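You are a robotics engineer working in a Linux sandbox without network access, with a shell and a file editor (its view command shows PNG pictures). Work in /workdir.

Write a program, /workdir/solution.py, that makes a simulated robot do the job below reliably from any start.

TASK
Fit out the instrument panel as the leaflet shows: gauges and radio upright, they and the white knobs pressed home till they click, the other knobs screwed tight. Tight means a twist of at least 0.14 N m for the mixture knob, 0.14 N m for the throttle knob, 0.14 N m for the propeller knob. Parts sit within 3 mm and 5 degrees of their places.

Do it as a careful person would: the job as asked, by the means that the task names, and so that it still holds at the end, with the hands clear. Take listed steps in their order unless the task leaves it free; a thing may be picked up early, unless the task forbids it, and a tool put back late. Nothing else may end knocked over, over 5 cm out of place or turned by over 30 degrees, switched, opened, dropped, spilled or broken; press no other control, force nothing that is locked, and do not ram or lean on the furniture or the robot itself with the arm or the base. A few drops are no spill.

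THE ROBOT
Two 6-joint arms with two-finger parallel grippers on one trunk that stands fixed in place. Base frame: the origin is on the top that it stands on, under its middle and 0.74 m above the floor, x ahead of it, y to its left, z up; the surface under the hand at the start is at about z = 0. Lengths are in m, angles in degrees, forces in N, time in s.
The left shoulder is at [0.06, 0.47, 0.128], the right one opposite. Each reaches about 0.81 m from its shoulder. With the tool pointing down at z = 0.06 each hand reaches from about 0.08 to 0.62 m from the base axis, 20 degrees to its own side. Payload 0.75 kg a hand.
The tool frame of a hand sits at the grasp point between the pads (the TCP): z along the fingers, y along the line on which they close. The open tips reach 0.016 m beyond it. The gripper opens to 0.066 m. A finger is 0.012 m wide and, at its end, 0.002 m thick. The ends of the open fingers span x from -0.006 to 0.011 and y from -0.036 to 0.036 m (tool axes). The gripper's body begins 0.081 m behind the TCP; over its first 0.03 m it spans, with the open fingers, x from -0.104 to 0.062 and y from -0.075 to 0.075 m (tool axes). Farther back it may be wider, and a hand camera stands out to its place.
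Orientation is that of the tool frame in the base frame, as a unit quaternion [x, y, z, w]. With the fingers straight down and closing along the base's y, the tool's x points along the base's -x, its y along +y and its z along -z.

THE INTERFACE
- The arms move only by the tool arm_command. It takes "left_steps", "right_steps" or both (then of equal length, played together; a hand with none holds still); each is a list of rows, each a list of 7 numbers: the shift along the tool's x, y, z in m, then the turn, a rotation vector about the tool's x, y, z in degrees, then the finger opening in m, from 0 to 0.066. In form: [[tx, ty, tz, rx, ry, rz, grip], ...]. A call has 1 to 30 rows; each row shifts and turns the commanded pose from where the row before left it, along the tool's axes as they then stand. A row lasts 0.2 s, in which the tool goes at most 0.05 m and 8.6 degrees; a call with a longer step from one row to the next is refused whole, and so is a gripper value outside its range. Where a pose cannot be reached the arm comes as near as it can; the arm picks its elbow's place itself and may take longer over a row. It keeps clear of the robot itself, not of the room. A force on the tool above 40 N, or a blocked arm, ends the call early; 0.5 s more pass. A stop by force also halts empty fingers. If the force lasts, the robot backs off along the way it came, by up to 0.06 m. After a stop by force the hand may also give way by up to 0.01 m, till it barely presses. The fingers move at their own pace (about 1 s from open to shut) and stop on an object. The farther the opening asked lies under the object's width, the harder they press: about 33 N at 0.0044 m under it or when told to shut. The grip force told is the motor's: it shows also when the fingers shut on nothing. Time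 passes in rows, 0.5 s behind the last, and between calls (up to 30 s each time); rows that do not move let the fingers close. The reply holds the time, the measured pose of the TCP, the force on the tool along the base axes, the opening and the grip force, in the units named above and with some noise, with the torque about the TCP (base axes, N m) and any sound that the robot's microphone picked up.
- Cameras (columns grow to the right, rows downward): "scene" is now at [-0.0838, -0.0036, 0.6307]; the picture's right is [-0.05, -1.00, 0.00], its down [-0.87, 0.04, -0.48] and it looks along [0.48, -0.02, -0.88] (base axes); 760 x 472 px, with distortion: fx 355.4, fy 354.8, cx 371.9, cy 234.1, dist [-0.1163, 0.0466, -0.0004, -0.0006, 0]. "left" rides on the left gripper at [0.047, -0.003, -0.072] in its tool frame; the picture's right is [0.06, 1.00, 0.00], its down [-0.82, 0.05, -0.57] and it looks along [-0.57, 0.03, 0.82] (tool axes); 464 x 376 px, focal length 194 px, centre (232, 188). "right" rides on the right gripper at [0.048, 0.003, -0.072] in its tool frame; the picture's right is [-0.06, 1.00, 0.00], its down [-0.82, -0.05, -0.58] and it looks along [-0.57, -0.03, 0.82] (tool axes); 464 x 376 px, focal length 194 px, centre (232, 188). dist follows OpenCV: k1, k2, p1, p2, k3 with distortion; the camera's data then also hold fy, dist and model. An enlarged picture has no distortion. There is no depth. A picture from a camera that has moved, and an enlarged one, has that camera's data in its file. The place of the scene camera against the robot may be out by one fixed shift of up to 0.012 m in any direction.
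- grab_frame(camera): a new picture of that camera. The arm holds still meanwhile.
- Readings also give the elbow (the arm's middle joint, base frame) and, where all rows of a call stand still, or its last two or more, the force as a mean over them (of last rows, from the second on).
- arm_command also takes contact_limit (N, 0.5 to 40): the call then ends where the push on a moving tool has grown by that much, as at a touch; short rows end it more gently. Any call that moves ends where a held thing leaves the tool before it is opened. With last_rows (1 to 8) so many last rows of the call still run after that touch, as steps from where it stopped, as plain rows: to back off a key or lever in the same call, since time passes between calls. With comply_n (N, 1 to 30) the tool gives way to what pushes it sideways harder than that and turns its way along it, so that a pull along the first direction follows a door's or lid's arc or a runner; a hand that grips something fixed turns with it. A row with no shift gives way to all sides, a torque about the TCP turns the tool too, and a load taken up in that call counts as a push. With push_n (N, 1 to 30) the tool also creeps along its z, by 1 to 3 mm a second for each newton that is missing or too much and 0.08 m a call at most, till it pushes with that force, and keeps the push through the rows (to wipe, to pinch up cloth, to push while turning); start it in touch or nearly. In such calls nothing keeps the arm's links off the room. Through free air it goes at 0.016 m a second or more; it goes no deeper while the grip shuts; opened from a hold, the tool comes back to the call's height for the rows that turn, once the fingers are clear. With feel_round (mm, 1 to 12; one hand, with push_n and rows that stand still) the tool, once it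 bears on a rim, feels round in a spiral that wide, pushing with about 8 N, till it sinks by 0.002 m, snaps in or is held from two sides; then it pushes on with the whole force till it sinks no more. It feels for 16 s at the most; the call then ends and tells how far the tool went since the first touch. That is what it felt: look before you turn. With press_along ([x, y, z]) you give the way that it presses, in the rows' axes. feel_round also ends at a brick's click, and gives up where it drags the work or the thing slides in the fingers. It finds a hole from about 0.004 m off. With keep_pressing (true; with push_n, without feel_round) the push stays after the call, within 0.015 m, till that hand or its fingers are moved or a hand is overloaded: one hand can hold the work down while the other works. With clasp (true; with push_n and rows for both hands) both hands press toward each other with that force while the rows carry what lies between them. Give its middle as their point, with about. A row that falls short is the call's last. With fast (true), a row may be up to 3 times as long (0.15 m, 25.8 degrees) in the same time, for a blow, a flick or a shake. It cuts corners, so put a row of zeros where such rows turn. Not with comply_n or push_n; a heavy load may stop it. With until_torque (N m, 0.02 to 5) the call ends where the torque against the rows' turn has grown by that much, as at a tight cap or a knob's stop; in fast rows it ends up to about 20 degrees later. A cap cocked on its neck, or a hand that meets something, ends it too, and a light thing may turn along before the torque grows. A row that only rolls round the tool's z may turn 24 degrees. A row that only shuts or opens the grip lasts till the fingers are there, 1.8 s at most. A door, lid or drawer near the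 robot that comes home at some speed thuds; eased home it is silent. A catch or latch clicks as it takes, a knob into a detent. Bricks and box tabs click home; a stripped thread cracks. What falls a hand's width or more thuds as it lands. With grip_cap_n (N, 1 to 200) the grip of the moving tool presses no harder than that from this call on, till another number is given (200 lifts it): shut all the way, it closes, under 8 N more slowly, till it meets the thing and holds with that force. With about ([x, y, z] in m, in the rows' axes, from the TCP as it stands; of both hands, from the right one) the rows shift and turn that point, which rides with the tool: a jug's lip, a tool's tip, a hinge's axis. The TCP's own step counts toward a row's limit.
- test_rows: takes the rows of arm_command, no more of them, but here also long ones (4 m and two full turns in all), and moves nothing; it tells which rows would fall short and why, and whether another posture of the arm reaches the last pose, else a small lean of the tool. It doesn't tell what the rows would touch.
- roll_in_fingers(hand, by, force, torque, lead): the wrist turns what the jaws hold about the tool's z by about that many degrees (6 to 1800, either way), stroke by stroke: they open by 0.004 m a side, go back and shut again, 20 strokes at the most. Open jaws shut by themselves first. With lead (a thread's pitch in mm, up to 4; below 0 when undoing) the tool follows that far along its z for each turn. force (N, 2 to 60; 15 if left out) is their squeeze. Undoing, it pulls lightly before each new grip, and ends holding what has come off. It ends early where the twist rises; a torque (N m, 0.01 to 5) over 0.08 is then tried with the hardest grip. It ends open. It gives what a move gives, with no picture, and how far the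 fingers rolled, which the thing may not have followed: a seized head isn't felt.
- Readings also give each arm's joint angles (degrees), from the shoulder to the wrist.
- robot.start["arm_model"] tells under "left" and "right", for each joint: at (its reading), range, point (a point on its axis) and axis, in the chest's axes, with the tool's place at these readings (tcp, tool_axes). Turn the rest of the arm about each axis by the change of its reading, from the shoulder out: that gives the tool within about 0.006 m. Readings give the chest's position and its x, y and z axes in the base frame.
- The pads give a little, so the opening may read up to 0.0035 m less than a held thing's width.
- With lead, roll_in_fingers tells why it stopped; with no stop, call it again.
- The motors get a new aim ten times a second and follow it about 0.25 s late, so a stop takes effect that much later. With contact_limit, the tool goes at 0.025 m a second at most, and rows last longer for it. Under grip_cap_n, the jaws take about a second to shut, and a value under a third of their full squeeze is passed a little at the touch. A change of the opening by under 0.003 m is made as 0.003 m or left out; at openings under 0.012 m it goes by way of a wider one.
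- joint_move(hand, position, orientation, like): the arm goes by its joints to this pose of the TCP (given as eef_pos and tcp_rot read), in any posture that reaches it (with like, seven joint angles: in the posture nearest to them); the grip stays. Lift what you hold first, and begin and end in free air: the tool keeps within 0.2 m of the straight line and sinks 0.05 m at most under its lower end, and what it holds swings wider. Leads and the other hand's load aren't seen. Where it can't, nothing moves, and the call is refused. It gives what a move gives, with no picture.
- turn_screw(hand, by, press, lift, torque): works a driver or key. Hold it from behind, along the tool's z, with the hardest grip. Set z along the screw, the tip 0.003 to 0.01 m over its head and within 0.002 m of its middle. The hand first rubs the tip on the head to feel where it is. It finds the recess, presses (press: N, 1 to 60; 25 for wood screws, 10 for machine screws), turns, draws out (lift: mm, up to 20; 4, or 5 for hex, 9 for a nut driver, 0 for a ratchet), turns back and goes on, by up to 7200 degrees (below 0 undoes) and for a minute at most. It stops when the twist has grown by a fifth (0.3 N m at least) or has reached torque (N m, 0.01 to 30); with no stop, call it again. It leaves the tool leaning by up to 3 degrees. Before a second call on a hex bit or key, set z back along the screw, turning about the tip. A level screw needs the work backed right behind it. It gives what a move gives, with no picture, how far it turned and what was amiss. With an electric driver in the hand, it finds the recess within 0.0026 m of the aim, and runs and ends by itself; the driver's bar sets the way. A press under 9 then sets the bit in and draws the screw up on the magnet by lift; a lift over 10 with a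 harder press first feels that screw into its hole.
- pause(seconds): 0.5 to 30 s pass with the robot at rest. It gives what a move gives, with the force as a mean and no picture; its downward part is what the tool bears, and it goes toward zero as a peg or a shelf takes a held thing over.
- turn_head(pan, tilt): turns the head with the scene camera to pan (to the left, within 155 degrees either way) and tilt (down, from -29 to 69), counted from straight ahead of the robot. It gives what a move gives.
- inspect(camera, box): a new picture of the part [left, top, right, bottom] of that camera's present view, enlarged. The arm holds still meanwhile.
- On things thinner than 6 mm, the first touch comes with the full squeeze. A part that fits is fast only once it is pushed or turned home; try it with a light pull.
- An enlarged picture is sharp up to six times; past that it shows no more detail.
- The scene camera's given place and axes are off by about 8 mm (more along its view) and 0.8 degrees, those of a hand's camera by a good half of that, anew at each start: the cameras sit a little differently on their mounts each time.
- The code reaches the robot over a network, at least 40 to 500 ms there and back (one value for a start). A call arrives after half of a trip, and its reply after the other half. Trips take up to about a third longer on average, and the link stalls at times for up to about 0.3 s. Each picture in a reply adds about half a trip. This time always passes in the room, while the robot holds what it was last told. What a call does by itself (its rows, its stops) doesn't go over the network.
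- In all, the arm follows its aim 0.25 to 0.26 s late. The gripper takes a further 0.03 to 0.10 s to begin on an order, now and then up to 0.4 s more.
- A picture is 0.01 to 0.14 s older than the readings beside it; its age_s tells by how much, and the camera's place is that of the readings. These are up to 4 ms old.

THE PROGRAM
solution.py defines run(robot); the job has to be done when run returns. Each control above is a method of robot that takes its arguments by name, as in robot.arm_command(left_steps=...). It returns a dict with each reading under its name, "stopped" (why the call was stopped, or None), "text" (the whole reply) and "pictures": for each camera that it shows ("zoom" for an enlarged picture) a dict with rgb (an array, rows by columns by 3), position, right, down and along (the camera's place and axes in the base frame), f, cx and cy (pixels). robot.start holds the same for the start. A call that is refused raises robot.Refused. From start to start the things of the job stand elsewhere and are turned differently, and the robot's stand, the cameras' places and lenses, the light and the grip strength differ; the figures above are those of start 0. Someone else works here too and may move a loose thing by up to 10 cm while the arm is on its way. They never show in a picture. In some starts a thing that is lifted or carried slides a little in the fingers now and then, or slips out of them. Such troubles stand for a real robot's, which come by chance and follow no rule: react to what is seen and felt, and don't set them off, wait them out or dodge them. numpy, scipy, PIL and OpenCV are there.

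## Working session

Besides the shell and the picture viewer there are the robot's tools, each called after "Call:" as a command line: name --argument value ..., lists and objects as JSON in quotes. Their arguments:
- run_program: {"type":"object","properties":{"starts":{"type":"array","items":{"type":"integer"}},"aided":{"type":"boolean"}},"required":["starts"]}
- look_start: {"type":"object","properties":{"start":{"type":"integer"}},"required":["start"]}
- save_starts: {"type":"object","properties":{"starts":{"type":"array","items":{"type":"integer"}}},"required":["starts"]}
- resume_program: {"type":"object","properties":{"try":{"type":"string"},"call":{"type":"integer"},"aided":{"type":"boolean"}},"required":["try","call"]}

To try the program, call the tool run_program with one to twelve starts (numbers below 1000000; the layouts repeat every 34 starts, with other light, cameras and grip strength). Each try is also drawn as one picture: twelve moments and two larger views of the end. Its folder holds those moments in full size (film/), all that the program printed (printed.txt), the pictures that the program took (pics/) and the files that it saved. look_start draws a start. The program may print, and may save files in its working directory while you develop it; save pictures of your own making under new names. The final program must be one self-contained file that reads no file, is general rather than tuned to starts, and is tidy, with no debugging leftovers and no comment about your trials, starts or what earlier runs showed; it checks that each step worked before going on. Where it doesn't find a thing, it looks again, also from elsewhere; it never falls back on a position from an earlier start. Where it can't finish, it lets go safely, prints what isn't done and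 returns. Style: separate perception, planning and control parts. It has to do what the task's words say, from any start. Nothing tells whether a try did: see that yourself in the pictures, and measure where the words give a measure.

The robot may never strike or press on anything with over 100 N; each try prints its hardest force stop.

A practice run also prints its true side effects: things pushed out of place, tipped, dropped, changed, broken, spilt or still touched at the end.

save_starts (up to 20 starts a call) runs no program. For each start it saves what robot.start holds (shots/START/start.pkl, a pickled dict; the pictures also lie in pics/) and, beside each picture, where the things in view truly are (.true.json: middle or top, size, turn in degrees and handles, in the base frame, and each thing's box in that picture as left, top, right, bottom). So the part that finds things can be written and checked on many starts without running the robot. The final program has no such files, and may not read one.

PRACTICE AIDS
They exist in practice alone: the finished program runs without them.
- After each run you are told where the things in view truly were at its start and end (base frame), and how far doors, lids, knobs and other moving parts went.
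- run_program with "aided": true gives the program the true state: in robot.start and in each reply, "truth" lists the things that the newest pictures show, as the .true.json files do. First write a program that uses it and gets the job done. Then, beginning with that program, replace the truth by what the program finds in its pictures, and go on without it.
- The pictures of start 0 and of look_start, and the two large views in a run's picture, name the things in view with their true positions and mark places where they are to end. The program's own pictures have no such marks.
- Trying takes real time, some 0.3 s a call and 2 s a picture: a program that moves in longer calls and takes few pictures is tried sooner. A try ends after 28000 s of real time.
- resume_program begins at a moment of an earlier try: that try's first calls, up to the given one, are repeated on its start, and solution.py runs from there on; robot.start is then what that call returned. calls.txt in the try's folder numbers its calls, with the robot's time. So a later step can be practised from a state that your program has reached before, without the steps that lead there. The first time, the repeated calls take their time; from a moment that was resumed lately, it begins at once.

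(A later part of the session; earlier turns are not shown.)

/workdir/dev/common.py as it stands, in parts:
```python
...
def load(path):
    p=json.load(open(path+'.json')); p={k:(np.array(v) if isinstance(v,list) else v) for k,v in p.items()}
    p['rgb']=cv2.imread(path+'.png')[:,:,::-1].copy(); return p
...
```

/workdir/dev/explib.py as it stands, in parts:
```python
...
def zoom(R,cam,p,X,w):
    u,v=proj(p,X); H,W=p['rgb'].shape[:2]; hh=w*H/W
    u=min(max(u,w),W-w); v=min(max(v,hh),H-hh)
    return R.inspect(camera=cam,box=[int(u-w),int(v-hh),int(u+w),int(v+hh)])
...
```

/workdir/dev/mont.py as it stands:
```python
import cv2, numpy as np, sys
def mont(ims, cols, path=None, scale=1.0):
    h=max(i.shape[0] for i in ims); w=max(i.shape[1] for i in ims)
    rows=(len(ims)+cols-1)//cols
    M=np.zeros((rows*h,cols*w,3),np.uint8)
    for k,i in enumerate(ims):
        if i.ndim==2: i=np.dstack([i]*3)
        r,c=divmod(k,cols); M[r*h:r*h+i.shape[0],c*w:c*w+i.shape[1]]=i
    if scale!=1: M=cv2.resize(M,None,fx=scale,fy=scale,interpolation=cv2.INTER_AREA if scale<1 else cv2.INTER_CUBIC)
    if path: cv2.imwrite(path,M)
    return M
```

View /workdir/start0/pics/000_scene.png

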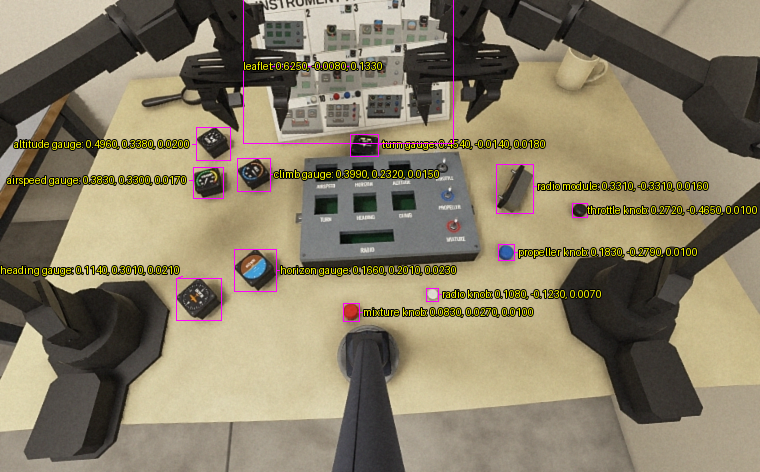

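```bash
cd /workdir; ls runs/006_start1/pics | grep png | tr '\n' ' '; ls runs/007_start0/pics | grep png | tr '\n' ' '; cat shots/1/pics/000_scene.true.json | head -c 2500; cat dev/fit2.py dev/camerr.py
```

```text
000_left.png 000_right.png 000_scene.png 002_scene.png 003_zoom.png 004_zoom.png 005_zoom.png 006_zoom.png 007_zoom.png 008_zoom.png 009_zoom.png 010_zoom.png 011_zoom.png 012_zoom.png 013_zoom.png 014_zoom.png 016_zoom.png 017_zoom.png 018_zoom.png 019_zoom.png 020_zoom.png 026_left.png 027_zoom.png 033_left.png 034_zoom.png 041_left.png 042_zoom.png 048_left.png 049_zoom.png 055_left.png 056_zoom.png 068_right.png 069_zoom.png 075_right.png 076_zoom.png 080_right.png 081_zoom.png 085_right.png 086_zoom.png 092_right.png 093_zoom.png 097_right.png 098_zoom.png 104_right.png 105_zoom.png 111_right.png 112_zoom.png 123_right.png 129_right.png 135_right.png 141_right.png 146_right.png 152_right.png 157_right.png 163_right.png 169_right.png 175_right.png 180_right.png 186_right.png 189_right.png 195_right.png 000_left.png 000_right.png 000_scene.png 004_scene.png 005_zoom.png 006_zoom.png 008_scene.png 009_zoom.png 010_zoom.png 012_scene.png 013_zoom.png 014_zoom.png 015_zoom.png {"time_s": 0.0, "things": [{"name": "airspeed gauge", "centre": [0.215, 0.129, 0.017], "size": [0.054, 0.054, 0.033], "yaw": -74.0, "tilt": 0, "foot_top_z": [0.0, 0.033], "box": [273, 187, 307, 223]}, {"name": "horizon gauge", "centre": [0.374, 0.128, 0.023], "size": [0.054, 0.054, 0.045], "yaw": 128.0, "tilt": 0, "foot_top_z": [0.0, 0.045], "box": [274, 116, 310, 156]}, {"name": "altitude gauge", "centre": [0.212, 0.302, 0.02], "size": [0.054, 0.054, 0.039], "yaw": -24.0, "tilt": 0, "foot_top_z": [0.0, 0.039], "box": [180, 193, 222, 230]}, {"name": "turn gauge", "centre": [0.103, -0.135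, 0.018], "size": [0.054, 0.054, 0.036], "yaw": -65.0, "tilt": 0, "foot_top_z": [0.0, 0.036], "box": [418, 231, 458, 271]}, {"name": "heading gauge", "centre": [0.114, 0.256, 0.021], "size": [0.054, 0.054, 0.042], "yaw": -24.0, "tilt": 0, "foot_top_z": [0.0, 0.042], "box": [197, 239, 240, 277]}, {"name": "climb gauge", "centre": [0.257, 0.217, 0.015], "size": [0.054, 0.054, 0.03], "yaw": 107.0, "tilt": 0, "foot_top_z": [0.0, 0.03], "box": [230, 172, 263, 206]}, {"name": "radio module", "centre": [0.357, -0.518, 0.016], "size": [0.11, 0.034, 0.046], "yaw": 108.0, "tilt": 80, "foot_top_z": [-0.004, 0.037], "box": [563, 115, 616, 151]}, {"name": "radio knob", "centre": [0.441, -0.186, 0.007], "size": [0.019, 0.018, 0.014], "yaw": 78.0, "tilt": 0, "foot_top_z": [0.0, 0.015]}, {"name": "radio knob", "centre": [0.478, -0.267, 0.007], "size": [0.019, 0.018, 0.014], "yaw": 164.0, "tilt": 0, "foot_top_z": [0.0, 0.015], "box": [464, 91, 473, 101]}, {"name": "mixture knob", "centre": [0.395, -0.423, 0.01], "size": [0.028, 0.027, 0.02], "yaw": 152.0, "tilt": 0, "foot_top_z": [0.0, 0.02], "box": [536, 114, 551, 128]}, {"name": "throttle knob", "centre": [0.281, -0.578, 0.01], "size": [0.028, 0.027, 0.02], "yaw": 162.0, "tilt": 0, "foot_top_z": [0.0, 0.02], "box": [616, 154, 632, 168]}, {"name": "propeller knob", "centre": [0.154, -0.362, 0.01], "size": [0.028, 0.027, 0.02], "yaw": -18.0, "tilt": 0, "foot_top_z": [0.0, 0.02], "box": [538, 213, 554, 229]}, {"name": "magnifying glass", "centre": [0.69, 0.38, 0.009], "size": [0.19, 0.083, 0.018], "yaw": -78.0, "tilt": 0, "foot_top_z": [0.0, 0.018], "handles": [[0.68, 0.427, 0.009]], "box": [162, 30, 238, 60]}, {"name": "leaflet", "centre": [0.626, -0.233, 0.133], "size": [0.42, 0.193, 0.265], "yaw": -95.0, "tilt": 0, "foot_top_z": [0.0,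 0.265], "box": [355, -14, 561, 85]}]}from common import *
from kin0 import Kin,pose,IDX
for run,h in (('006_start1','right'),('005_start0','left')):
    out=pickle.load(open(f'camerr_{run}.pkl','rb')); L=pickle.load(open(f'../runs/{run}/log.pkl','rb')); K=Kin(L[0][2],h)
    D=[]
    for d,Cn,C in out:
        T=pose(d,h); q=K.ik(T,np.radians(np.array(d[h+'_joint angles'])[IDX])); M=inv(T)@Cn; M[:3,3]=[.0474,(.003 if h=="right" else -.003),-.0717]; D.append((q,M,C,T))
    print('mounts',np.array([tv(x[1]) for x in D]).std(0),tv(D[0][1]))
    def f(v,pr=True):
        r=[]
        for q,M,C,T in D:
            Tt=K.fk(q+v[:6])[0]@inv(K.fk(q)[0])@T
            e=tv(inv(C)@rt(np.r_[v[12:15],0,0,0])@Tt@M@rt(v[6:12])); r.append(np.r_[e[:3]*1000/.3,np.degrees(e[3:])/.1])
        return np.r_[np.ravel(r),v[:6]/.04,v[6:9]/.004,v[9:12]/.008,v[12:15]/.001] if pr else np.array(r)*([.3]*3+[.1]*3)
    s=least_squares(f,np.zeros(15),x_scale=[.001]*15,loss='soft_l1'); print(np.degrees(s.x[:6]),s.x[6:9]*1000,np.degrees(s.x[9:12]),s.x[12:]*1000); print(f(s.x,False).round(2))
from trk import *
from kin0 import Kin,pose,IDX
def entries(run):
    L=pickle.load(open(f'../runs/{run}/log.pkl','rb')); last=dict(L[0][2]); files=sorted(glob.glob(f'../runs/{run}/pics/*.png')); files=[f[:-4] for f in files if '/000_' not in f]; k=0
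    for n,kw,d in L[1:]:
        last.update(d)
        for c,pp in d['pictures'].items():
            while k<len(files) and not(files[k].endswith(c) and np.allclose(json.load(open(files[k]+'.json'))['position'],pp['position'],atol=2e-4) and abs(json.load(open(files[k]+'.json'))['cx']-pp['cx'])<.2): k+=1
            yield n,kw,dict(last),files[k]; k+=1
if __name__=='__main__':
  for run,h,sc,P0 in (('006_start1','right','016',[0.291,-0.15,0.05,0,0,-np.pi/2]),('005_start0','left','002',[0.28,-0.05,0.05,0,0,-np.pi/2])):
    Tt=pickle.load(open(f'scene_{run}.pkl','rb')); p=load(glob.glob(f'../runs/{run}/pics/{sc}_*.png')[0][:-4])
    T,m,e=panel_fit(p,inv(Tt)@rt(P0)); P=Tt@T; print(run,tv(P),m,e)
    P=rt([P[0,3],P[1,3],0.05,0,0,np.arctan2(P[1,0],P[0,0])]); out=[]
    for n,kw,d,f in entries(run):
        if n!='grab_frame' or kw['camera']!=h: continue
        p=load(f); T,m,e=panel_fit(p,inv(Tof(p))@P)
        if T is None or m<8: continue
        C=P@inv(T); E=inv(pose(d,h))@C@inv(Tof(p))@pose(d,h)
        print(f[-9:],m,round(e,2),np.array(d[h+'_joint angles'])[IDX],'tool err',(E[:3,3]*1000).round(1),np.degrees(tv(E)[3:]).round(2)); out.append((d,Tof(p),C))
    pickle.dump(out,open(f'camerr_{run}.pkl','wb'))
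```

```bash
cd /workdir/dev; python3 -c "
from common import *
ims=[cv2.imread(f'../runs/006_start1/pics/{n}_zoom.png') for n in ('076','081','086','093','098','105','112')]
print([i.shape for i in ims])
mont(ims,3,'../tmp/m.png',0.62)
ims=[cv2.imread(f) for f in sorted(glob.glob('../runs/008_start1/pics/*zoom.png'))]
print([i.shape for i in ims])
mont(ims,2,'../tmp/m2.png',0.8)
"
```

```text
[(376, 464, 3), (376, 464, 3), (376, 464, 3), (376, 464, 3), (376, 464, 3), (376, 464, 3), (376, 464, 3)]
[(473, 760, 3), (473, 760, 3)]
```

View /workdir/tmp/m.png

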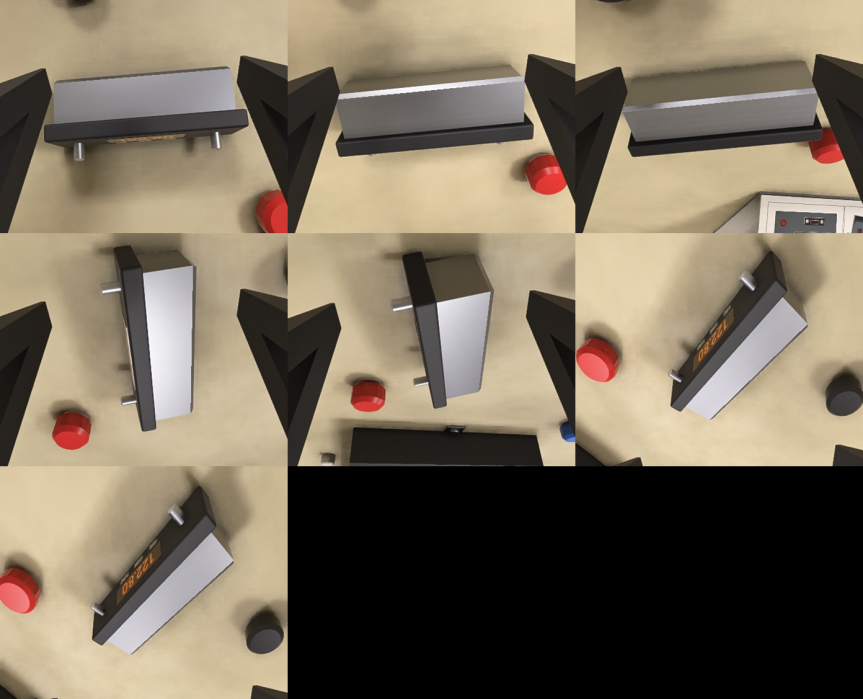

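View /workdir/tmp/m2.png

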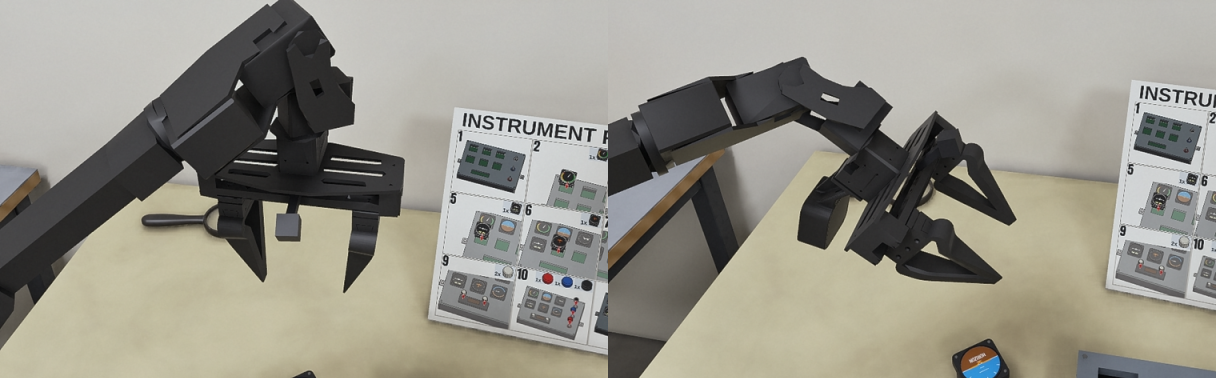

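```bash
cd /workdir/dev; python3 -c "
from common import *
ims=[cv2.imread(f'../shots/{n}/pics/000_scene.png') for n in range(6,26)]
mont(ims,4,'../tmp/m.png',0.55)
ims=[cv2.imread(f'../runs/007_start3/pics/{n}.png') for n in ('004_scene','005_zoom','006_zoom','008_scene','009_zoom','010_zoom','012_scene','013_zoom','014_zoom')]
mont(ims,3,'../tmp/m2.png',0.7)
"; cat exp4.py | tail -30
```

```text
def run(robot):
    R=Log(robot)
    try: main(R)
    finally: R.save()
def enlarge(R,p,X):
    uv=np.array([proj(p,x) for x in X]); H,W=p['rgb'].shape[:2]
    a=np.maximum(uv.min(0),0); b=np.minimum(uv.max(0),[W,H])
    return R.inspect(camera='scene',box=[int(a[0]),int(a[1]),int(b[0]),int(b[1])])
def main(R):
    l=rows(pose(R,'left'),down([0.27,0.5,0.3]),0.066,n=16); r=rows(pose(R,'right'),down([0.27,-0.5,0.3]),0.066,n=16)
    R.arm_command(left_steps=l,right_steps=r)
    for pan,y0,y1 in ((30,0.2,0.7),(-30,-0.7,-0.2),(0,-0.36,0.36)):
        R.turn_head(pan=pan,tilt=58)
        p=R.grab_frame(camera='scene')['pictures']['scene']
        for x0,x1 in ((-0.04,0.3),(0.24,0.68)):
            enlarge(R,p,[[x,y,z] for x in (x0,x1) for y in (y0,y1) for z in (0,0.05)])
    enlarge(R,p,[[x,y,0.05] for x in (0.15,0.45) for y in (-0.35,0.35)])
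```

View /workdir/tmp/m.png

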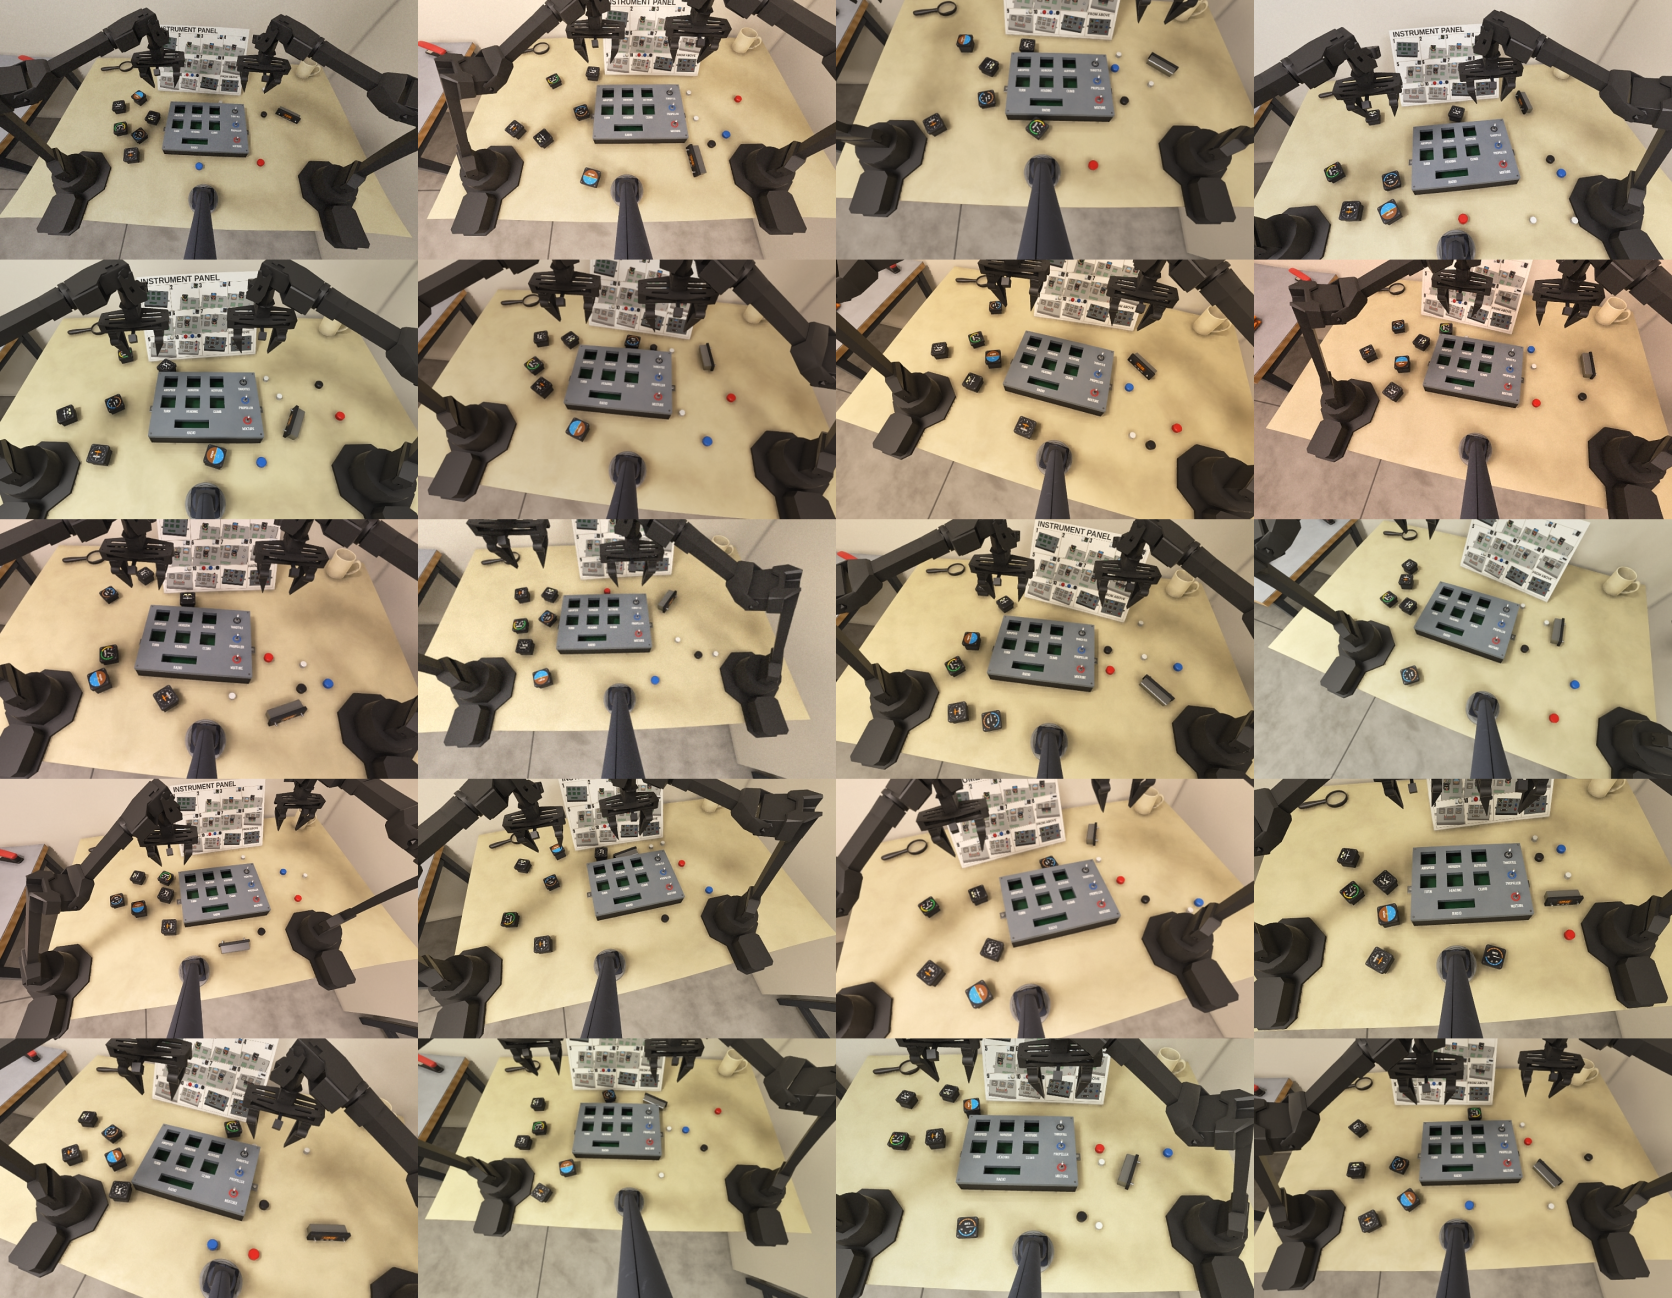

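View /workdir/tmp/m2.png

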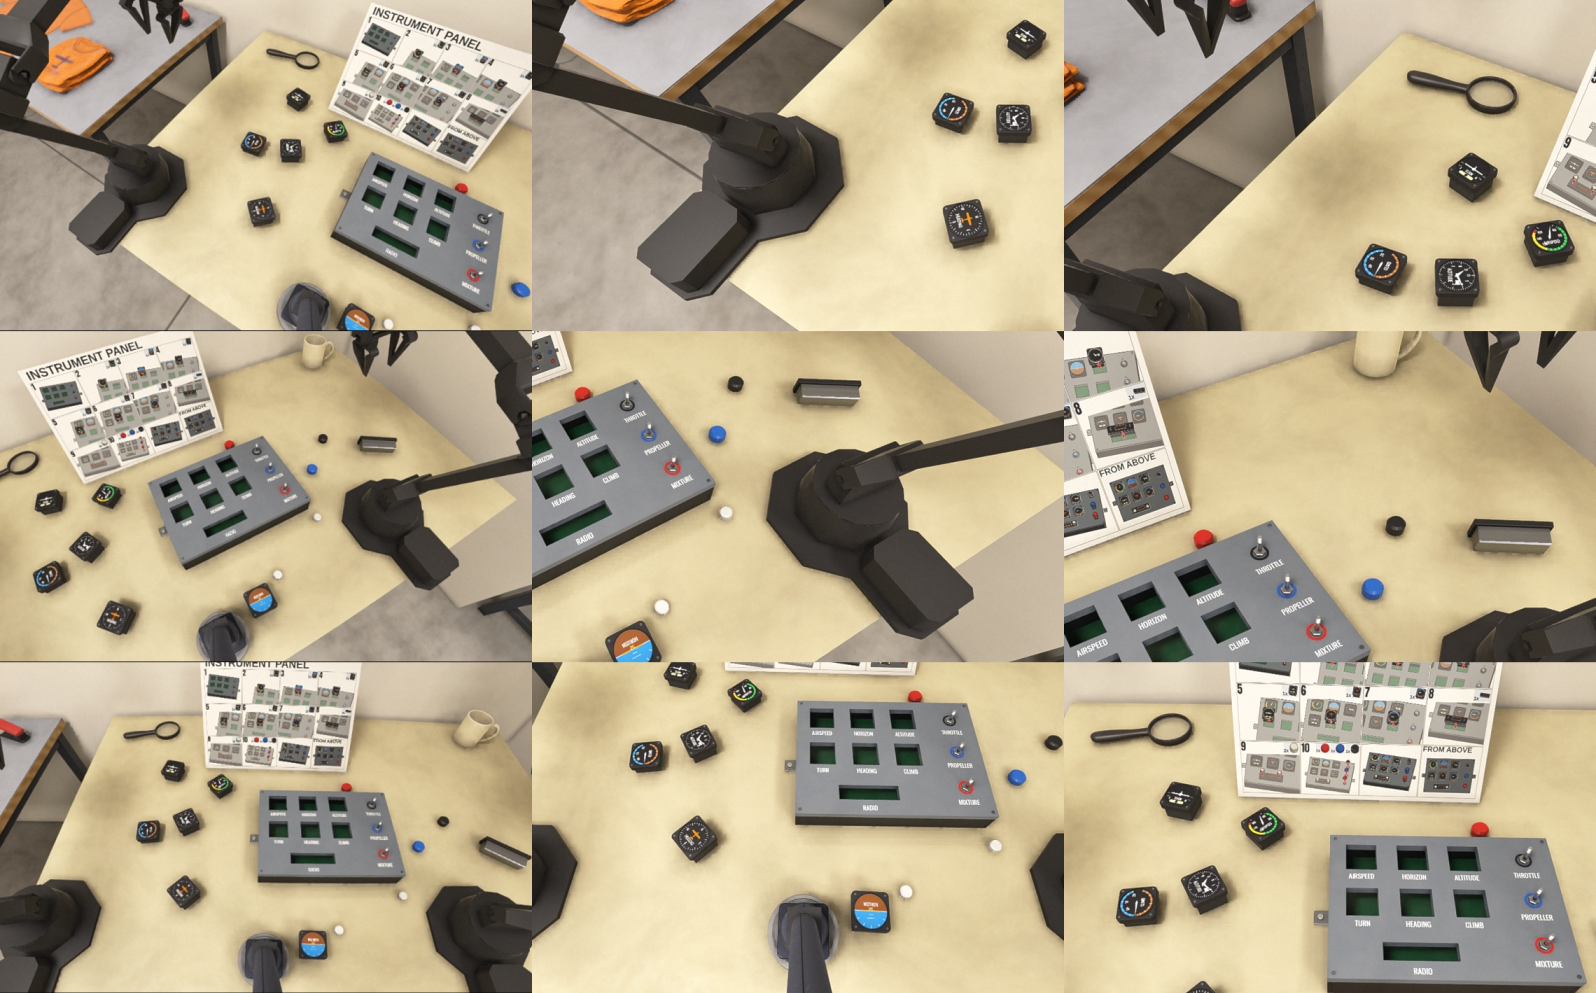

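```bash
cd /workdir/dev; python3 -c "
from common import *
L=pickle.load(open('../runs/006_start1/log.pkl','rb'))
print({k:v for k,v in L[0][2].items() if k not in('text','truth','arm_model')})
print(L[0][2]['arm_model']['right']['range'])
for i,(n,kw,d) in enumerate(L):
    if n in('grab_frame','inspect') and kw['camera']=='right' and 66<i<72: print(i,n,kw,{k:v for k,v in d.items() if k not in('truth',)})
    if n=='arm_command' and i==67: print({k:v for k,v in d.items() if k not in('truth',)})
for i in (2,3): print(L[i][0],L[i][1],L[i][2]['pictures'])
"

```

```text
{'stopped': None, 'time': 0.0, 'left_eef_pos': [0.3971, 0.4695, 0.3071], 'left_tcp_rot': [0.003, 1.0, 0.001, -0.005], 'left_wrist_force': [0.4, 0.2, 0.0], 'left_wrist_torque': [-0.01, -0.04, -0.05], 'left_grip_width': 0.066, 'left_grasp_force': 0.0, 'left_joint angles': [0.1, -2.0, 0.0, 77.1, -0.1, 105.4, -0.2], 'left_elbow': [0.1088, 0.47, 0.4298], 'right_eef_pos': [0.2937, -0.4191, 0.3119], 'right_tcp_rot': [0.0, 1.0, -0.002, -0.003], 'right_wrist_force': [-0.1, 0.2, -0.1], 'right_wrist_torque': [-0.03, 0.04, 0.02], 'right_grip_width': 0.066, 'right_grasp_force': 0.1, 'right_joint angles': [12.4, -20.3, 0.0, 94.5, -0.1, 106.2, 12.3], 'right_elbow': [0.0131, -0.4801, 0.4301], 'chest position': [-0.0, -0.0001, 0.128], 'chest axes': [[1.0, -0.0002, 0.0], [0.0002, 1.0, 0.0], [0.0, 0.0, 1.0]], 'head pan, tilt': [-3.7, 68.5], 'pictures': {'scene': {'position': array([-0.0957, -0.0042,  0.6215]), 'right': array([-0.065 , -0.9979,  0.    ]), 'down': array([-0.9283,  0.0604, -0.3669]), 'along': array([ 0.3661, -0.0238, -0.9303]), 'f': 346.2, 'cx': 371.9, 'cy': 234.1, 'fy': 345.6, 'dist': array([-0.1163,  0.0466, -0.0004, -0.0006,  0.    ]), 'model': 'radial', 'age_s': 0.054}, 'right': {'position': array([ 0.2455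, -0.415 ,  0.3837]), 'right': array([ 0.0595,  0.9982, -0.0022]), 'down': array([ 0.82  , -0.0476,  0.5704]), 'along': array([ 0.5693, -0.0358, -0.8214]), 'f': 193.5, 'cx': 232.0, 'cy': 188.0, 'age_s': 0.033}, 'left': {'position': array([0.3503, 0.4673, 0.3794]), 'right': array([-0.0554,  0.9985,  0.0032]), 'down': array([0.8222, 0.0437, 0.5675]), 'along': array([ 0.5665,  0.0342, -0.8234]), 'f': 193.5, 'cx': 232.0, 'cy': 188.0, 'age_s': 0.04}}}
[[-175.0, 175.0], [-104.0, 70.0], [0.0, 0.0], [2.0, 178.0], [-175.0, 175.0], [-105.0, 126.0], [-175.0, 175.0]]
{'stopped': None, 'text': "time: 73.0\nleft_eef_pos: [0.2984, 0.4695, 0.2494]\nleft_tcp_rot: [0.002, 1.0, 0.001, 0.001]\nleft_wrist_force: [-2.3, 2.0, 0.3]\nleft_mean force: [-2.54, 1.03, 0.47]\nleft_wrist_torque: [-0.03, 0.08, -0.07]\nleft_grip_width: 0.066\nleft_grasp_force: 0.1\nleft_joint angles: [0.2, -22.7, 0.0, 108.7, -0.1, 94.1, 0.0]\nleft_elbow: [-0.0008, 0.47, 0.4281]\nright_eef_pos: [0.309, -0.5339, 0.0837]\nright_tcp_rot: [-0.156, 0.988, 0.002, 0.002]\nright_wrist_force: [13.7, -2.7, -0.8]\nright_mean force: [13.35, -2.67, -0.6]\nright_wrist_torque: [0.11, 0.4, -0.02]\nright_grip_width: 0.066\nright_grasp_force: 0.1\nright_joint angles: [-14.6, -11.7, 0.0, 131.9, 0.4, 59.7, -32.9]\nright_elbow: [0.057, -0.469, 0.4341]\nright joints allow a turn about the tool's z of: [200.0, -140.0]\nchest position: [-0.0, -0.0001, 0.128]\nchest axes: [[1.0, 0.0, 0.0], [0.0, 1.0, 0.0], [0.0, 0.0, 1.0]]\nhead pan, tilt: [-3.7, 68.5]", 'time': 73.0, 'left_eef_pos': [0.2984, 0.4695, 0.2494], 'left_tcp_rot': [0.002, 1.0, 0.001, 0.001], 'left_wrist_force': [-2.3, 2.0, 0.3], 'left_mean force': [-2.54, 1.03, 0.47], 'left_wrist_torque': [-0.03, 0.08, -0.07], 'left_grip_width': 0.066, 'left_grasp_force': 0.1, 'left_joint angles': [0.2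, -22.7, 0.0, 108.7, -0.1, 94.1, 0.0], 'left_elbow': [-0.0008, 0.47, 0.4281], 'right_eef_pos': [0.309, -0.5339, 0.0837], 'right_tcp_rot': [-0.156, 0.988, 0.002, 0.002], 'right_wrist_force': [13.7, -2.7, -0.8], 'right_mean force': [13.35, -2.67, -0.6], 'right_wrist_torque': [0.11, 0.4, -0.02], 'right_grip_width': 0.066, 'right_grasp_force': 0.1, 'right_joint angles': [-14.6, -11.7, 0.0, 131.9, 0.4, 59.7, -32.9], 'right_elbow': [0.057, -0.469, 0.4341], "right joints allow a turn about the tool's z of": [200.0, -140.0], 'chest position': [-0.0, -0.0001, 0.128], 'chest axes': [[1.0, 0.0, 0.0], [0.0, 1.0, 0.0], [0.0, 0.0, 1.0]], 'head pan, tilt': [-3.7, 68.5], 'pictures': {}, 'real': 0.9176456928253174}
68 grab_frame {'camera': 'right'} {'stopped': None, 'text': 'taken', 'taken': '', 'pictures': {'right': {'position': array([ 0.2616, -0.5454,  0.1546]), 'right': array([-0.2517,  0.9678,  0.0047]), 'down': array([0.7892, 0.2024, 0.5799]), 'along': array([ 0.5602,  0.1496, -0.8147]), 'f': 193.5, 'cx': 232.0, 'cy': 188.0, 'age_s': 0.051}}, 'real': 0.3635292053222656}
69 inspect {'camera': 'right', 'box': [139, 111, 329, 265]} {'stopped': None, 'text': '2.44 times; it has an f, cx and cy of its own', '2.44 times; it has an f, cx and cy of its own': '', 'pictures': {'zoom': {'position': array([ 0.2615, -0.5454,  0.1546]), 'right': array([-0.2516,  0.9678,  0.0047]), 'down': array([0.7892, 0.2024, 0.5799]), 'along': array([ 0.5602,  0.1496, -0.8147]), 'f': 472.5, 'cx': 227.1, 'cy': 188.0, 'age_s': 0.025}}, 'real': 0.39292216300964355}
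grab_frame {'camera': 'scene'} {'scene': {'position': array([-0.0957, -0.0042,  0.6215]), 'right': array([-0.0648, -0.9979,  0.    ]), 'down': array([-0.9283,  0.0603, -0.3669]), 'along': array([ 0.3661, -0.0238, -0.9303]), 'f': 346.2, 'cx': 371.9, 'cy': 234.1, 'fy': 345.6, 'dist': array([-0.1163,  0.0466, -0.0004, -0.0006,  0.    ]), 'model': 'radial', 'age_s': 0.028}}
inspect {'camera': 'scene', 'box': [230, 165, 356, 243]} {'zoom': {'position': array([-0.0957, -0.0042,  0.6215]), 'right': array([-0.0648, -0.9979,  0.    ]), 'down': array([-0.9283,  0.0602, -0.3669]), 'along': array([ 0.3661, -0.0238, -0.9303]), 'f': 2036.5, 'cx': 853.4, 'cy': 417.5, 'age_s': 0.038}}
```

```bash
cd /workdir/dev; python3 -c "
from common import *
fs=sorted(glob.glob('../runs/005_start0/pics/*.png')); print([os.path.basename(f)[:-4] for f in fs])
ims=[cv2.imread(f) for f in fs if int(os.path.basename(f)[:3])>=95]
ims=[cv2.resize(i,(464,376)) for i in ims]
mont(ims,5,'../tmp/m.png',0.7)
"
```

```text
['000_left', '000_right', '000_scene', '002_scene', '003_zoom', '004_zoom', '005_zoom', '006_zoom', '007_zoom', '008_zoom', '009_zoom', '010_zoom', '011_zoom', '012_zoom', '013_zoom', '014_zoom', '015_zoom', '017_zoom', '018_zoom', '019_zoom', '020_zoom', '021_zoom', '095_left', '099_left', '103_left', '107_left', '110_left', '114_left', '118_left', '122_left', '125_left', '129_left', '134_left', '135_zoom', '141_left', '142_zoom', '148_left', '149_zoom', '155_left', '156_zoom', '162_left', '163_zoom', '166_left', '168_left', '170_left', '173_left', '174_zoom']
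```

View /workdir/tmp/m.png

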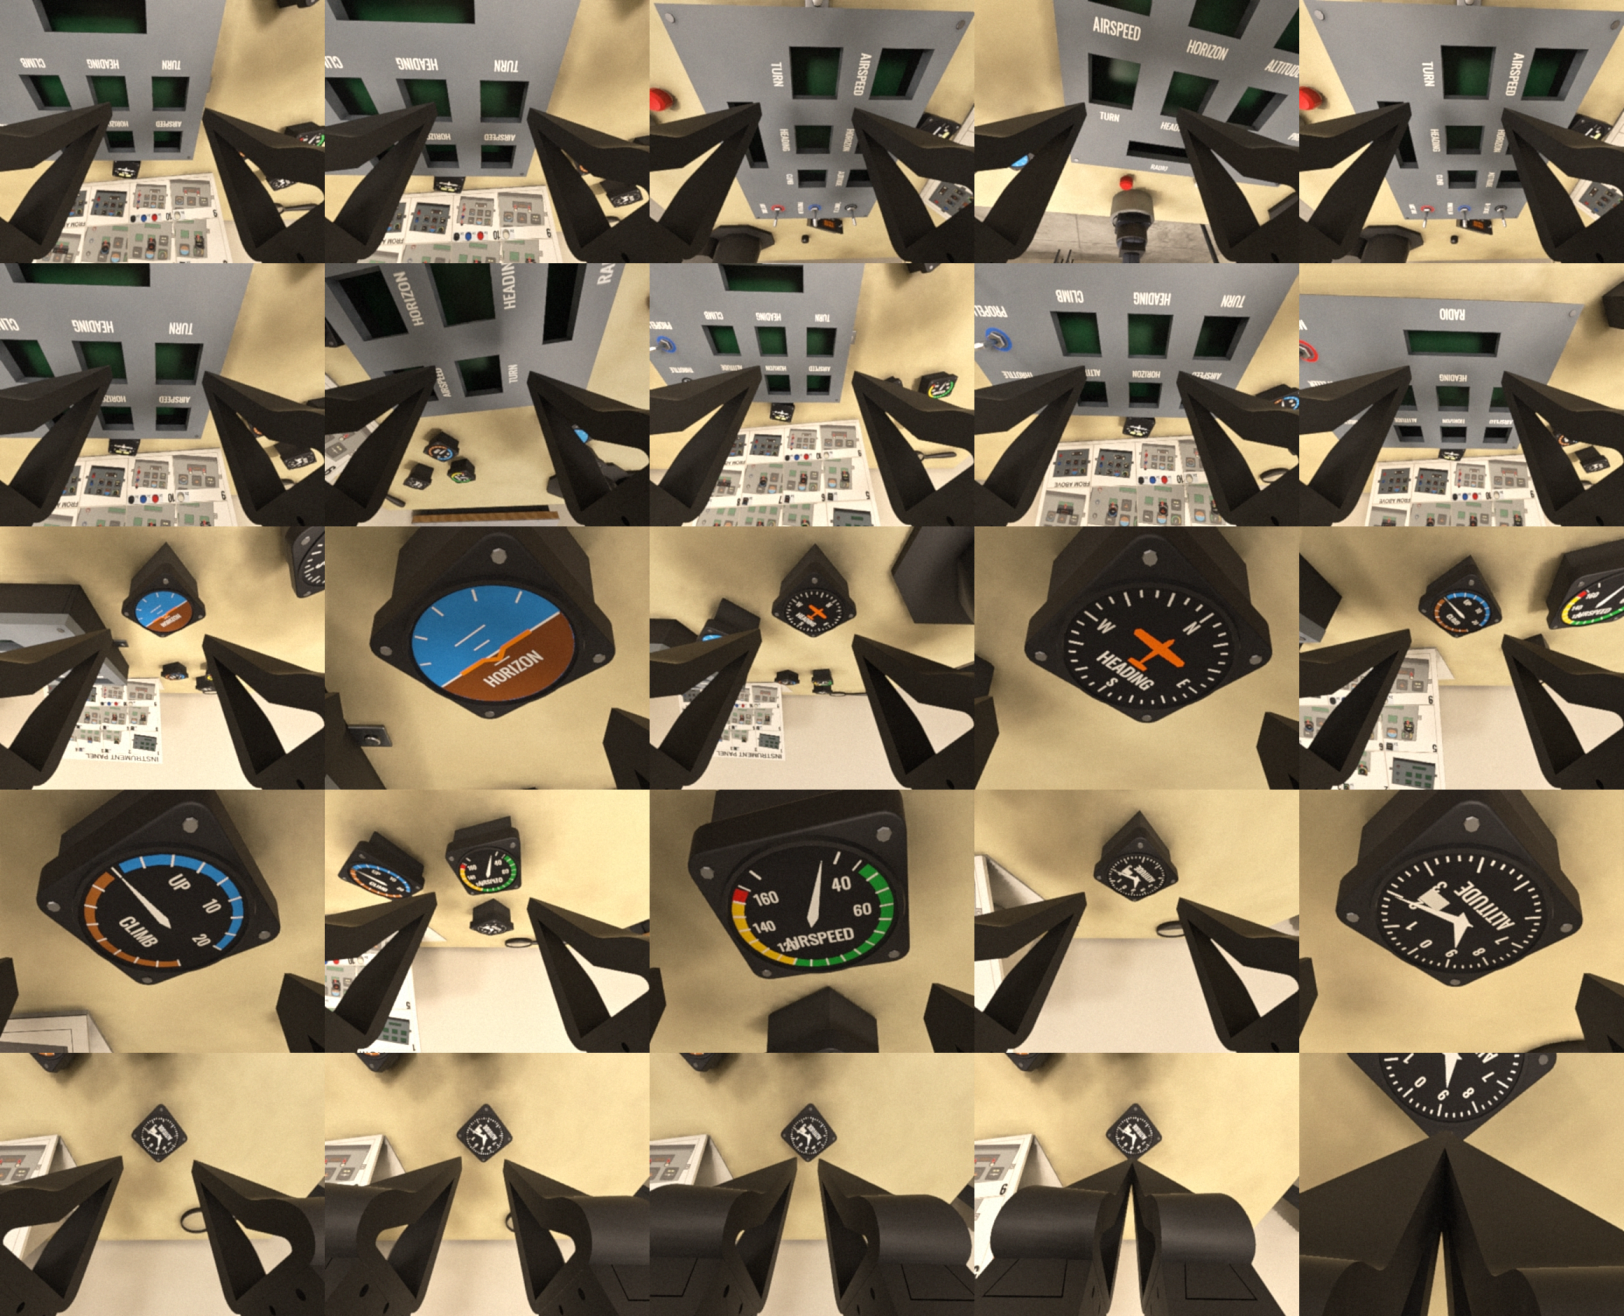

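```bash
cd /workdir; cut -c1-150 runs/008_start1/printed.txt | sed -n '1,200p' | awk 'NR<12 || NR%2==0 || NR>52' | head -100
```

```text
time: 1.8
left_eef_pos: [0.3509, 0.1519, 0.1495]
left_tcp_rot: [-0.001, 1.0, 0.001, -0.003]
left_wrist_force: [2.9, -2.2, 7.9]
left_wrist_torque: [0.28, 0.34, -0.05]
left_grip_width: 0.066
left_grasp_
jm [47.47 15.32 84.73  0.18 80.27 47.55] [ 0.34 -0.08  0.01 -0.18 -0.25  0.26] [2.9, -2.2, 7.9] 1.8
jm [47.7  15.59 84.73 -0.06 80.25 47.6 ] [-0.09 -0.1  -0.37  0.06 -0.11  0.01] [-5.1, 5.3, 1.9] 2.8
jm [47.67 15.74 85.98  0.02 78.61 47.55] [ 0.14 -0.13  0.17 -0.02 -0.36  0.25] [3.5, -2.2, 7.9] 3.8
jm [47.78 15.75 84.34 -0.02 81.29 47.67] [ 0.02 -0.82 -1.08  0.02  0.52  0.14] [-8.4, 10.5, -6.7] 4.9
to [47.76 15.66 84.96 -0.05 80.11 47.65] [ 0.05 -0.42 -0.22  0.05 -0.09  0.15] [1.9, -2.4, 4.7] 6.4
s+1 [47.78 15.76 85.19  0.21 80.01 47.63] [ 0.15 -0.22 -0.21 -0.05  0.25  0.34] [2.4, -2.8, 5.5] 8.3
s+1 [47.77 15.83 85.52  0.48 80.01 47.68] [ 0.28  0.01 -0.3  -0.16  0.49  0.45] [1.6, -0.7, 5.8] 10.4
s+1 [47.91 16.27 85.68  0.45 80.47 47.82] [ 0.26 -0.13 -0.22  0.03  0.27  0.46] [3.7, -1.7, 5.7] 12.4
s+1 [48.07 16.65 85.79  0.68 80.77 48.29] [ 0.21 -0.21 -0.09 -0.04  0.2   0.16] [-1.1, 3.1, 1.7] 14.4
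s+1 [48.25 16.86 86.    0.8  80.91 48.45] [ 0.15 -0.12 -0.06 -0.    0.31  0.16] [-0.4, -0.5, 3.4] 16.4
s+1 [48.3  17.07 86.32  0.86 81.19 48.48] [ 0.23 -0.03 -0.14  0.1   0.27  0.29] [3.5, -2.8, 5.6] 18.4
s+1 [48.38 17.48 86.43  1.08 81.63 48.51] [ 0.27 -0.14 -0.01  0.04  0.07  0.41] [-1.9, 3.2, 1.6] 20.3
s+1 [48.55 17.8  86.66  1.34 81.88 48.98] [ 0.22 -0.16 -0.   -0.06  0.06  0.11] [-2.3, 2.2, 1.5] 22.4
s-1 [48.54 17.84 86.72  1.35 81.95 48.96] [ 0.11 -0.5  -0.3  -0.23 -0.25 -0.04] [-6.0, 6.8, -0.6] 24.5
s-1 [48.57 17.88 86.64  0.99 81.67 48.94] [-0.04 -0.84 -0.46 -0.03 -0.21 -0.18] [-4.5, 3.1, -2.0] 26.6
s-1 [48.56 17.86 86.5   0.65 81.52 49.12] [-0.16 -1.12 -0.56  0.15 -0.3  -0.52] [-8.2, 8.0, -6.3] 28.6
s-1 [48.43 17.93 86.22  0.51 81.5  48.45] [-0.15 -1.49 -0.52  0.13 -0.52 -0.  ] [-6.3, 6.6, -6.3] 30.6
s-1 [48.36 17.82 86.17  0.47 81.01 48.39] [-0.2  -1.68 -0.71  0.01 -0.28 -0.1 ] [-2.8, 1.9, -4.5] 32.5
s-1 [48.11 17.8  85.89  0.25 80.68 48.18] [-0.07 -1.96 -0.67  0.07 -0.18 -0.05] [3.6, -4.9, -2.3] 34.5
s-1 [48.06 17.74 85.62  0.06 80.7  48.16] [-0.13 -2.2  -0.64  0.1  -0.44 -0.19] [-3.1, 0.6, -6.9] 36.4
s-1 [47.9  17.55 85.65  0.08 79.96 48.  ] [-0.1  -2.31 -0.91 -0.08  0.06 -0.2 ] [4.5, -5.8, -3.7] 38.5
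s-1 [47.87 17.11 85.36 -0.13 79.73 48.12] [-0.18 -2.17 -0.86 -0.03  0.05 -0.47] [3.6, -4.1, -4.7] 40.4
s-1 [47.81 17.07 84.89 -0.33 79.76 47.65] [-0.24 -2.43 -0.63  0.01 -0.22 -0.16] [-2.3, 0.7, -8.4] 42.4
s-1 [47.52 16.76 84.7  -0.37 79.61 47.36] [-0.07 -2.42 -0.68 -0.11 -0.31 -0.03] [-1.0, -0.3, -8.1] 44.4
s-1 [47.44 16.36 84.47 -0.49 79.19 47.31] [-0.12 -2.32 -0.69 -0.15 -0.13 -0.14] [-1.2, -0.2, -10.0] 46.4
s-1 [47.4  16.4  84.04 -0.67 79.42 47.29] [-0.14 -2.51 -0.38 -0.05 -0.48 -0.21] [-1.4, 0.4, -9.6] 47.4
s-1 [47.35 16.04 83.96 -0.78 79.14 47.26] [-0.15 -2.3  -0.42 -0.02 -0.32 -0.26] [5.8, -8.3, -2.6] 48.3
s-1 [47.27 15.97 83.9  -0.86 79.19 47.08] [-0.12 -2.38 -0.48 -0.02 -0.5  -0.15] [3.1, -3.2, -5.6] 49.3
s-1 [47.27 15.7  83.91 -0.88 78.96 47.19] [-0.18 -2.26 -0.61 -0.08 -0.38 -0.35] [2.2, -3.8, -5.9] 50.3
pause [47.25 15.68 83.7  -0.97 79.11 47.19] [-0.16 -2.24 -0.4   0.01 -0.53 -0.34] [3.0, -5.0, -4.9] 53.1
pause [47.22 15.49 83.72 -0.98 78.96 47.16] [-0.14 -2.05 -0.42  0.02 -0.38 -0.32] [3.5, -5.4, -3.5] 55.9
pause [47.18 15.49 83.58 -0.9  79.01 47.11] [-0.1  -2.05 -0.28 -0.06 -0.43 -0.26] [3.7, -4.8, -3.4] 58.7
above [ 12.3   -8.72 138.02  -0.03  50.59  12.43] [-0.55  0.48  0.41  0.03 -0.78 -0.69] [2.4, -1.7, 7.5] 62.9
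stopped in row 2 (left hand): the force on the tool changed by as much as was asked; the commanded pose now lies on the row's line, as far along as th
up [ 12.39  -7.93 138.61  -0.08  50.62  12.67] [-0.11 -1.36 -0.63  0.02  0.46 -0.24] [0.4, 1.8, -13.0] 66.3
down [ 12.36  -6.38 139.08  -0.05  46.61  12.62] [-0.08  0.2   0.61 -0.02 -0.34 -0.18] [1.9, 0.5, 8.1] 67.3
time: 69.3
left_eef_pos: [0.3031, 0.416, 0.0163]
left_tcp_rot: [-0.002, 1.0, -0.002, 0.009]
left_wrist_force: [-4.0, -0.6, -0.5]
left_mean force: [1.01, 0.19, 13.97]
left_wrist_torque: [-0.13, -0.32, 0.06]
left_grip_width: 0.0
left_grasp_force: 0.1
left_joint angles: [12.5, -4.3, 0.0, 140.2, 0.0, 43.1, 12.7]
left_elbow: [0.0961, 0.462, 0.4319]
right_eef_pos: [0.2941, -0.4189, 0.312]
right_tcp_rot:
up [ 12.47  -9.51 137.53  -0.05  52.34  12.73] [ 0.04 -1.03 -0.66  0.04  0.27  0.01] [-0.8, -1.1, -11.3] 70.5
down [ 12.52  -8.26 138.2   -0.14  48.56  12.84] [-0.02  0.63  0.52  0.13 -0.7  -0.11] [2.4, -1.8, 7.4] 71.5
big+1 [ 60.99   5.05 106.45   2.82  73.2   62.02] [ 0.3  -2.27  0.38  0.18  0.19  0.27] [9.5, -14.3, -1.3] 76.0
   +1s [ 61.04   4.87 106.61   2.93  73.28  62.15] [ 0.25 -2.09  0.22  0.07  0.12  0.15] [7.9, -13.7, -1.1] 77.8
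big-1 [ 57.58   8.92 101.51  -2.85  67.99  56.78] [-0.28 -0.14 -0.69 -0.15 -0.6  -0.48] [-8.4, 12.6, -1.6] 79.2
   +1s [ 57.47   8.99 101.33  -2.89  67.93  56.68] [-0.18 -0.21 -0.51 -0.11 -0.53 -0.39] [-7.8, 12.1, -0.7] 81.0
big+1 [ 61.1    4.94 106.5    2.74  72.95  62.26] [ 0.2  -2.16  0.33  0.26  0.44  0.03] [8.2, -13.6, -0.4] 82.4
   +1s [ 61.14   4.83 106.59   2.84  73.27  62.39] [ 0.16 -2.05  0.23  0.16  0.13 -0.09] [8.8, -12.1, -1.5] 84.2
big-1 [ 57.69   9.2  101.28  -2.89  68.2   56.89] [-0.39 -0.42 -0.46 -0.11 -0.8  -0.6 ] [-8.6, 12.8, -0.7] 85.6
   +1s [ 57.58   9.32 101.11  -2.92  68.09  56.68] [-0.28 -0.54 -0.28 -0.08 -0.69 -0.39] [-8.6, 11.0, -1.2] 87.3
big+1 [69.97 31.28 67.37  2.71 86.45 70.94] [ 0.02 -2.52 -0.02  0.29  0.44  0.05] [8.5, -23.0, 0.3] 90.3
   +1s [69.95 31.22 67.42  2.89 86.63 71.03] [ 0.03 -2.46 -0.07  0.11  0.26 -0.04] [6.3, -19.0, -0.9] 92.0
big-1 [66.27 35.15 61.72 -2.96 81.56 65.29] [-0.29 -0.38 -0.37 -0.04 -0.67 -0.31] [-8.0, 15.5, -0.9] 93.7
   +1s [66.2  35.25 61.59 -2.87 81.37 65.21] [-0.21 -0.49 -0.24 -0.13 -0.48 -0.22] [-5.5, 10.2, 0.1] 95.5
big+1 [69.8  31.65 66.81  2.63 86.49 70.9 ] [ 0.18 -2.88  0.54  0.37  0.39  0.08] [9.0, -23.4, 0.4] 96.8
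   +1s [69.86 31.5  67.02  2.81 86.61 70.94] [ 0.13 -2.73  0.33  0.19  0.27  0.04] [7.8, -20.2, -1.0] 98.6
big-1 [66.21 34.91 62.37 -2.65 81.29 65.32] [-0.22 -0.15 -1.02 -0.35 -0.4  -0.33] [-9.6, 21.6, -2.6] 100.0
   +1s [66.1  35.   62.28 -2.7  81.13 65.22] [-0.12 -0.23 -0.94 -0.3  -0.24 -0.24] [-9.7, 18.6, -1.0] 101.8
big+1 [ 38.41 -21.15 133.96   2.64  70.8   39.3 ] [-0.04 -1.11  0.02  0.36  0.49  0.07] [11.8, -8.0, -0.8] 105.3
   +1s [ 38.63 -21.3  134.19   2.56  70.78  39.55] [-0.27 -0.96 -0.21  0.44  0.5  -0.18] [10.8, -7.1, -1.1] 107.1
big-1 [ 34.82 -16.41 129.05  -3.05  65.51  34.08] [-0.45  0.14 -1.07  0.05 -0.23 -0.72] [-10.8, 5.3, -2.5] 108.5
   +1s [ 34.55 -16.37 128.9   -3.    65.46  33.68] [-0.18  0.11 -0.92 -0.   -0.18 -0.32] [-10.4, 5.4, -2.1] 110.3
big+1 [ 38.37 -20.9  133.73   2.69  71.03  39.24] [-0.01 -1.37  0.25  0.31  0.25  0.12] [12.1, -8.0, -0.2] 111.7
   +1s [ 38.53 -21.06 133.92   2.85  71.18  39.23] [-0.16 -1.2   0.06  0.15  0.1   0.13] [11.4, -7.5, -1.2] 113.5
big-1 [ 34.6  -16.31 128.81  -2.68  65.7   33.49] [-0.24  0.05 -0.83 -0.32 -0.42 -0.12] [-11.1, 6.3, -2.5] 114.8
   +1s [ 34.31 -16.12 128.64  -2.64  65.51  33.18] [ 0.05 -0.14 -0.66 -0.36 -0.23  0.18] [-10.3, 4.7, -2.9] 116.6
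```

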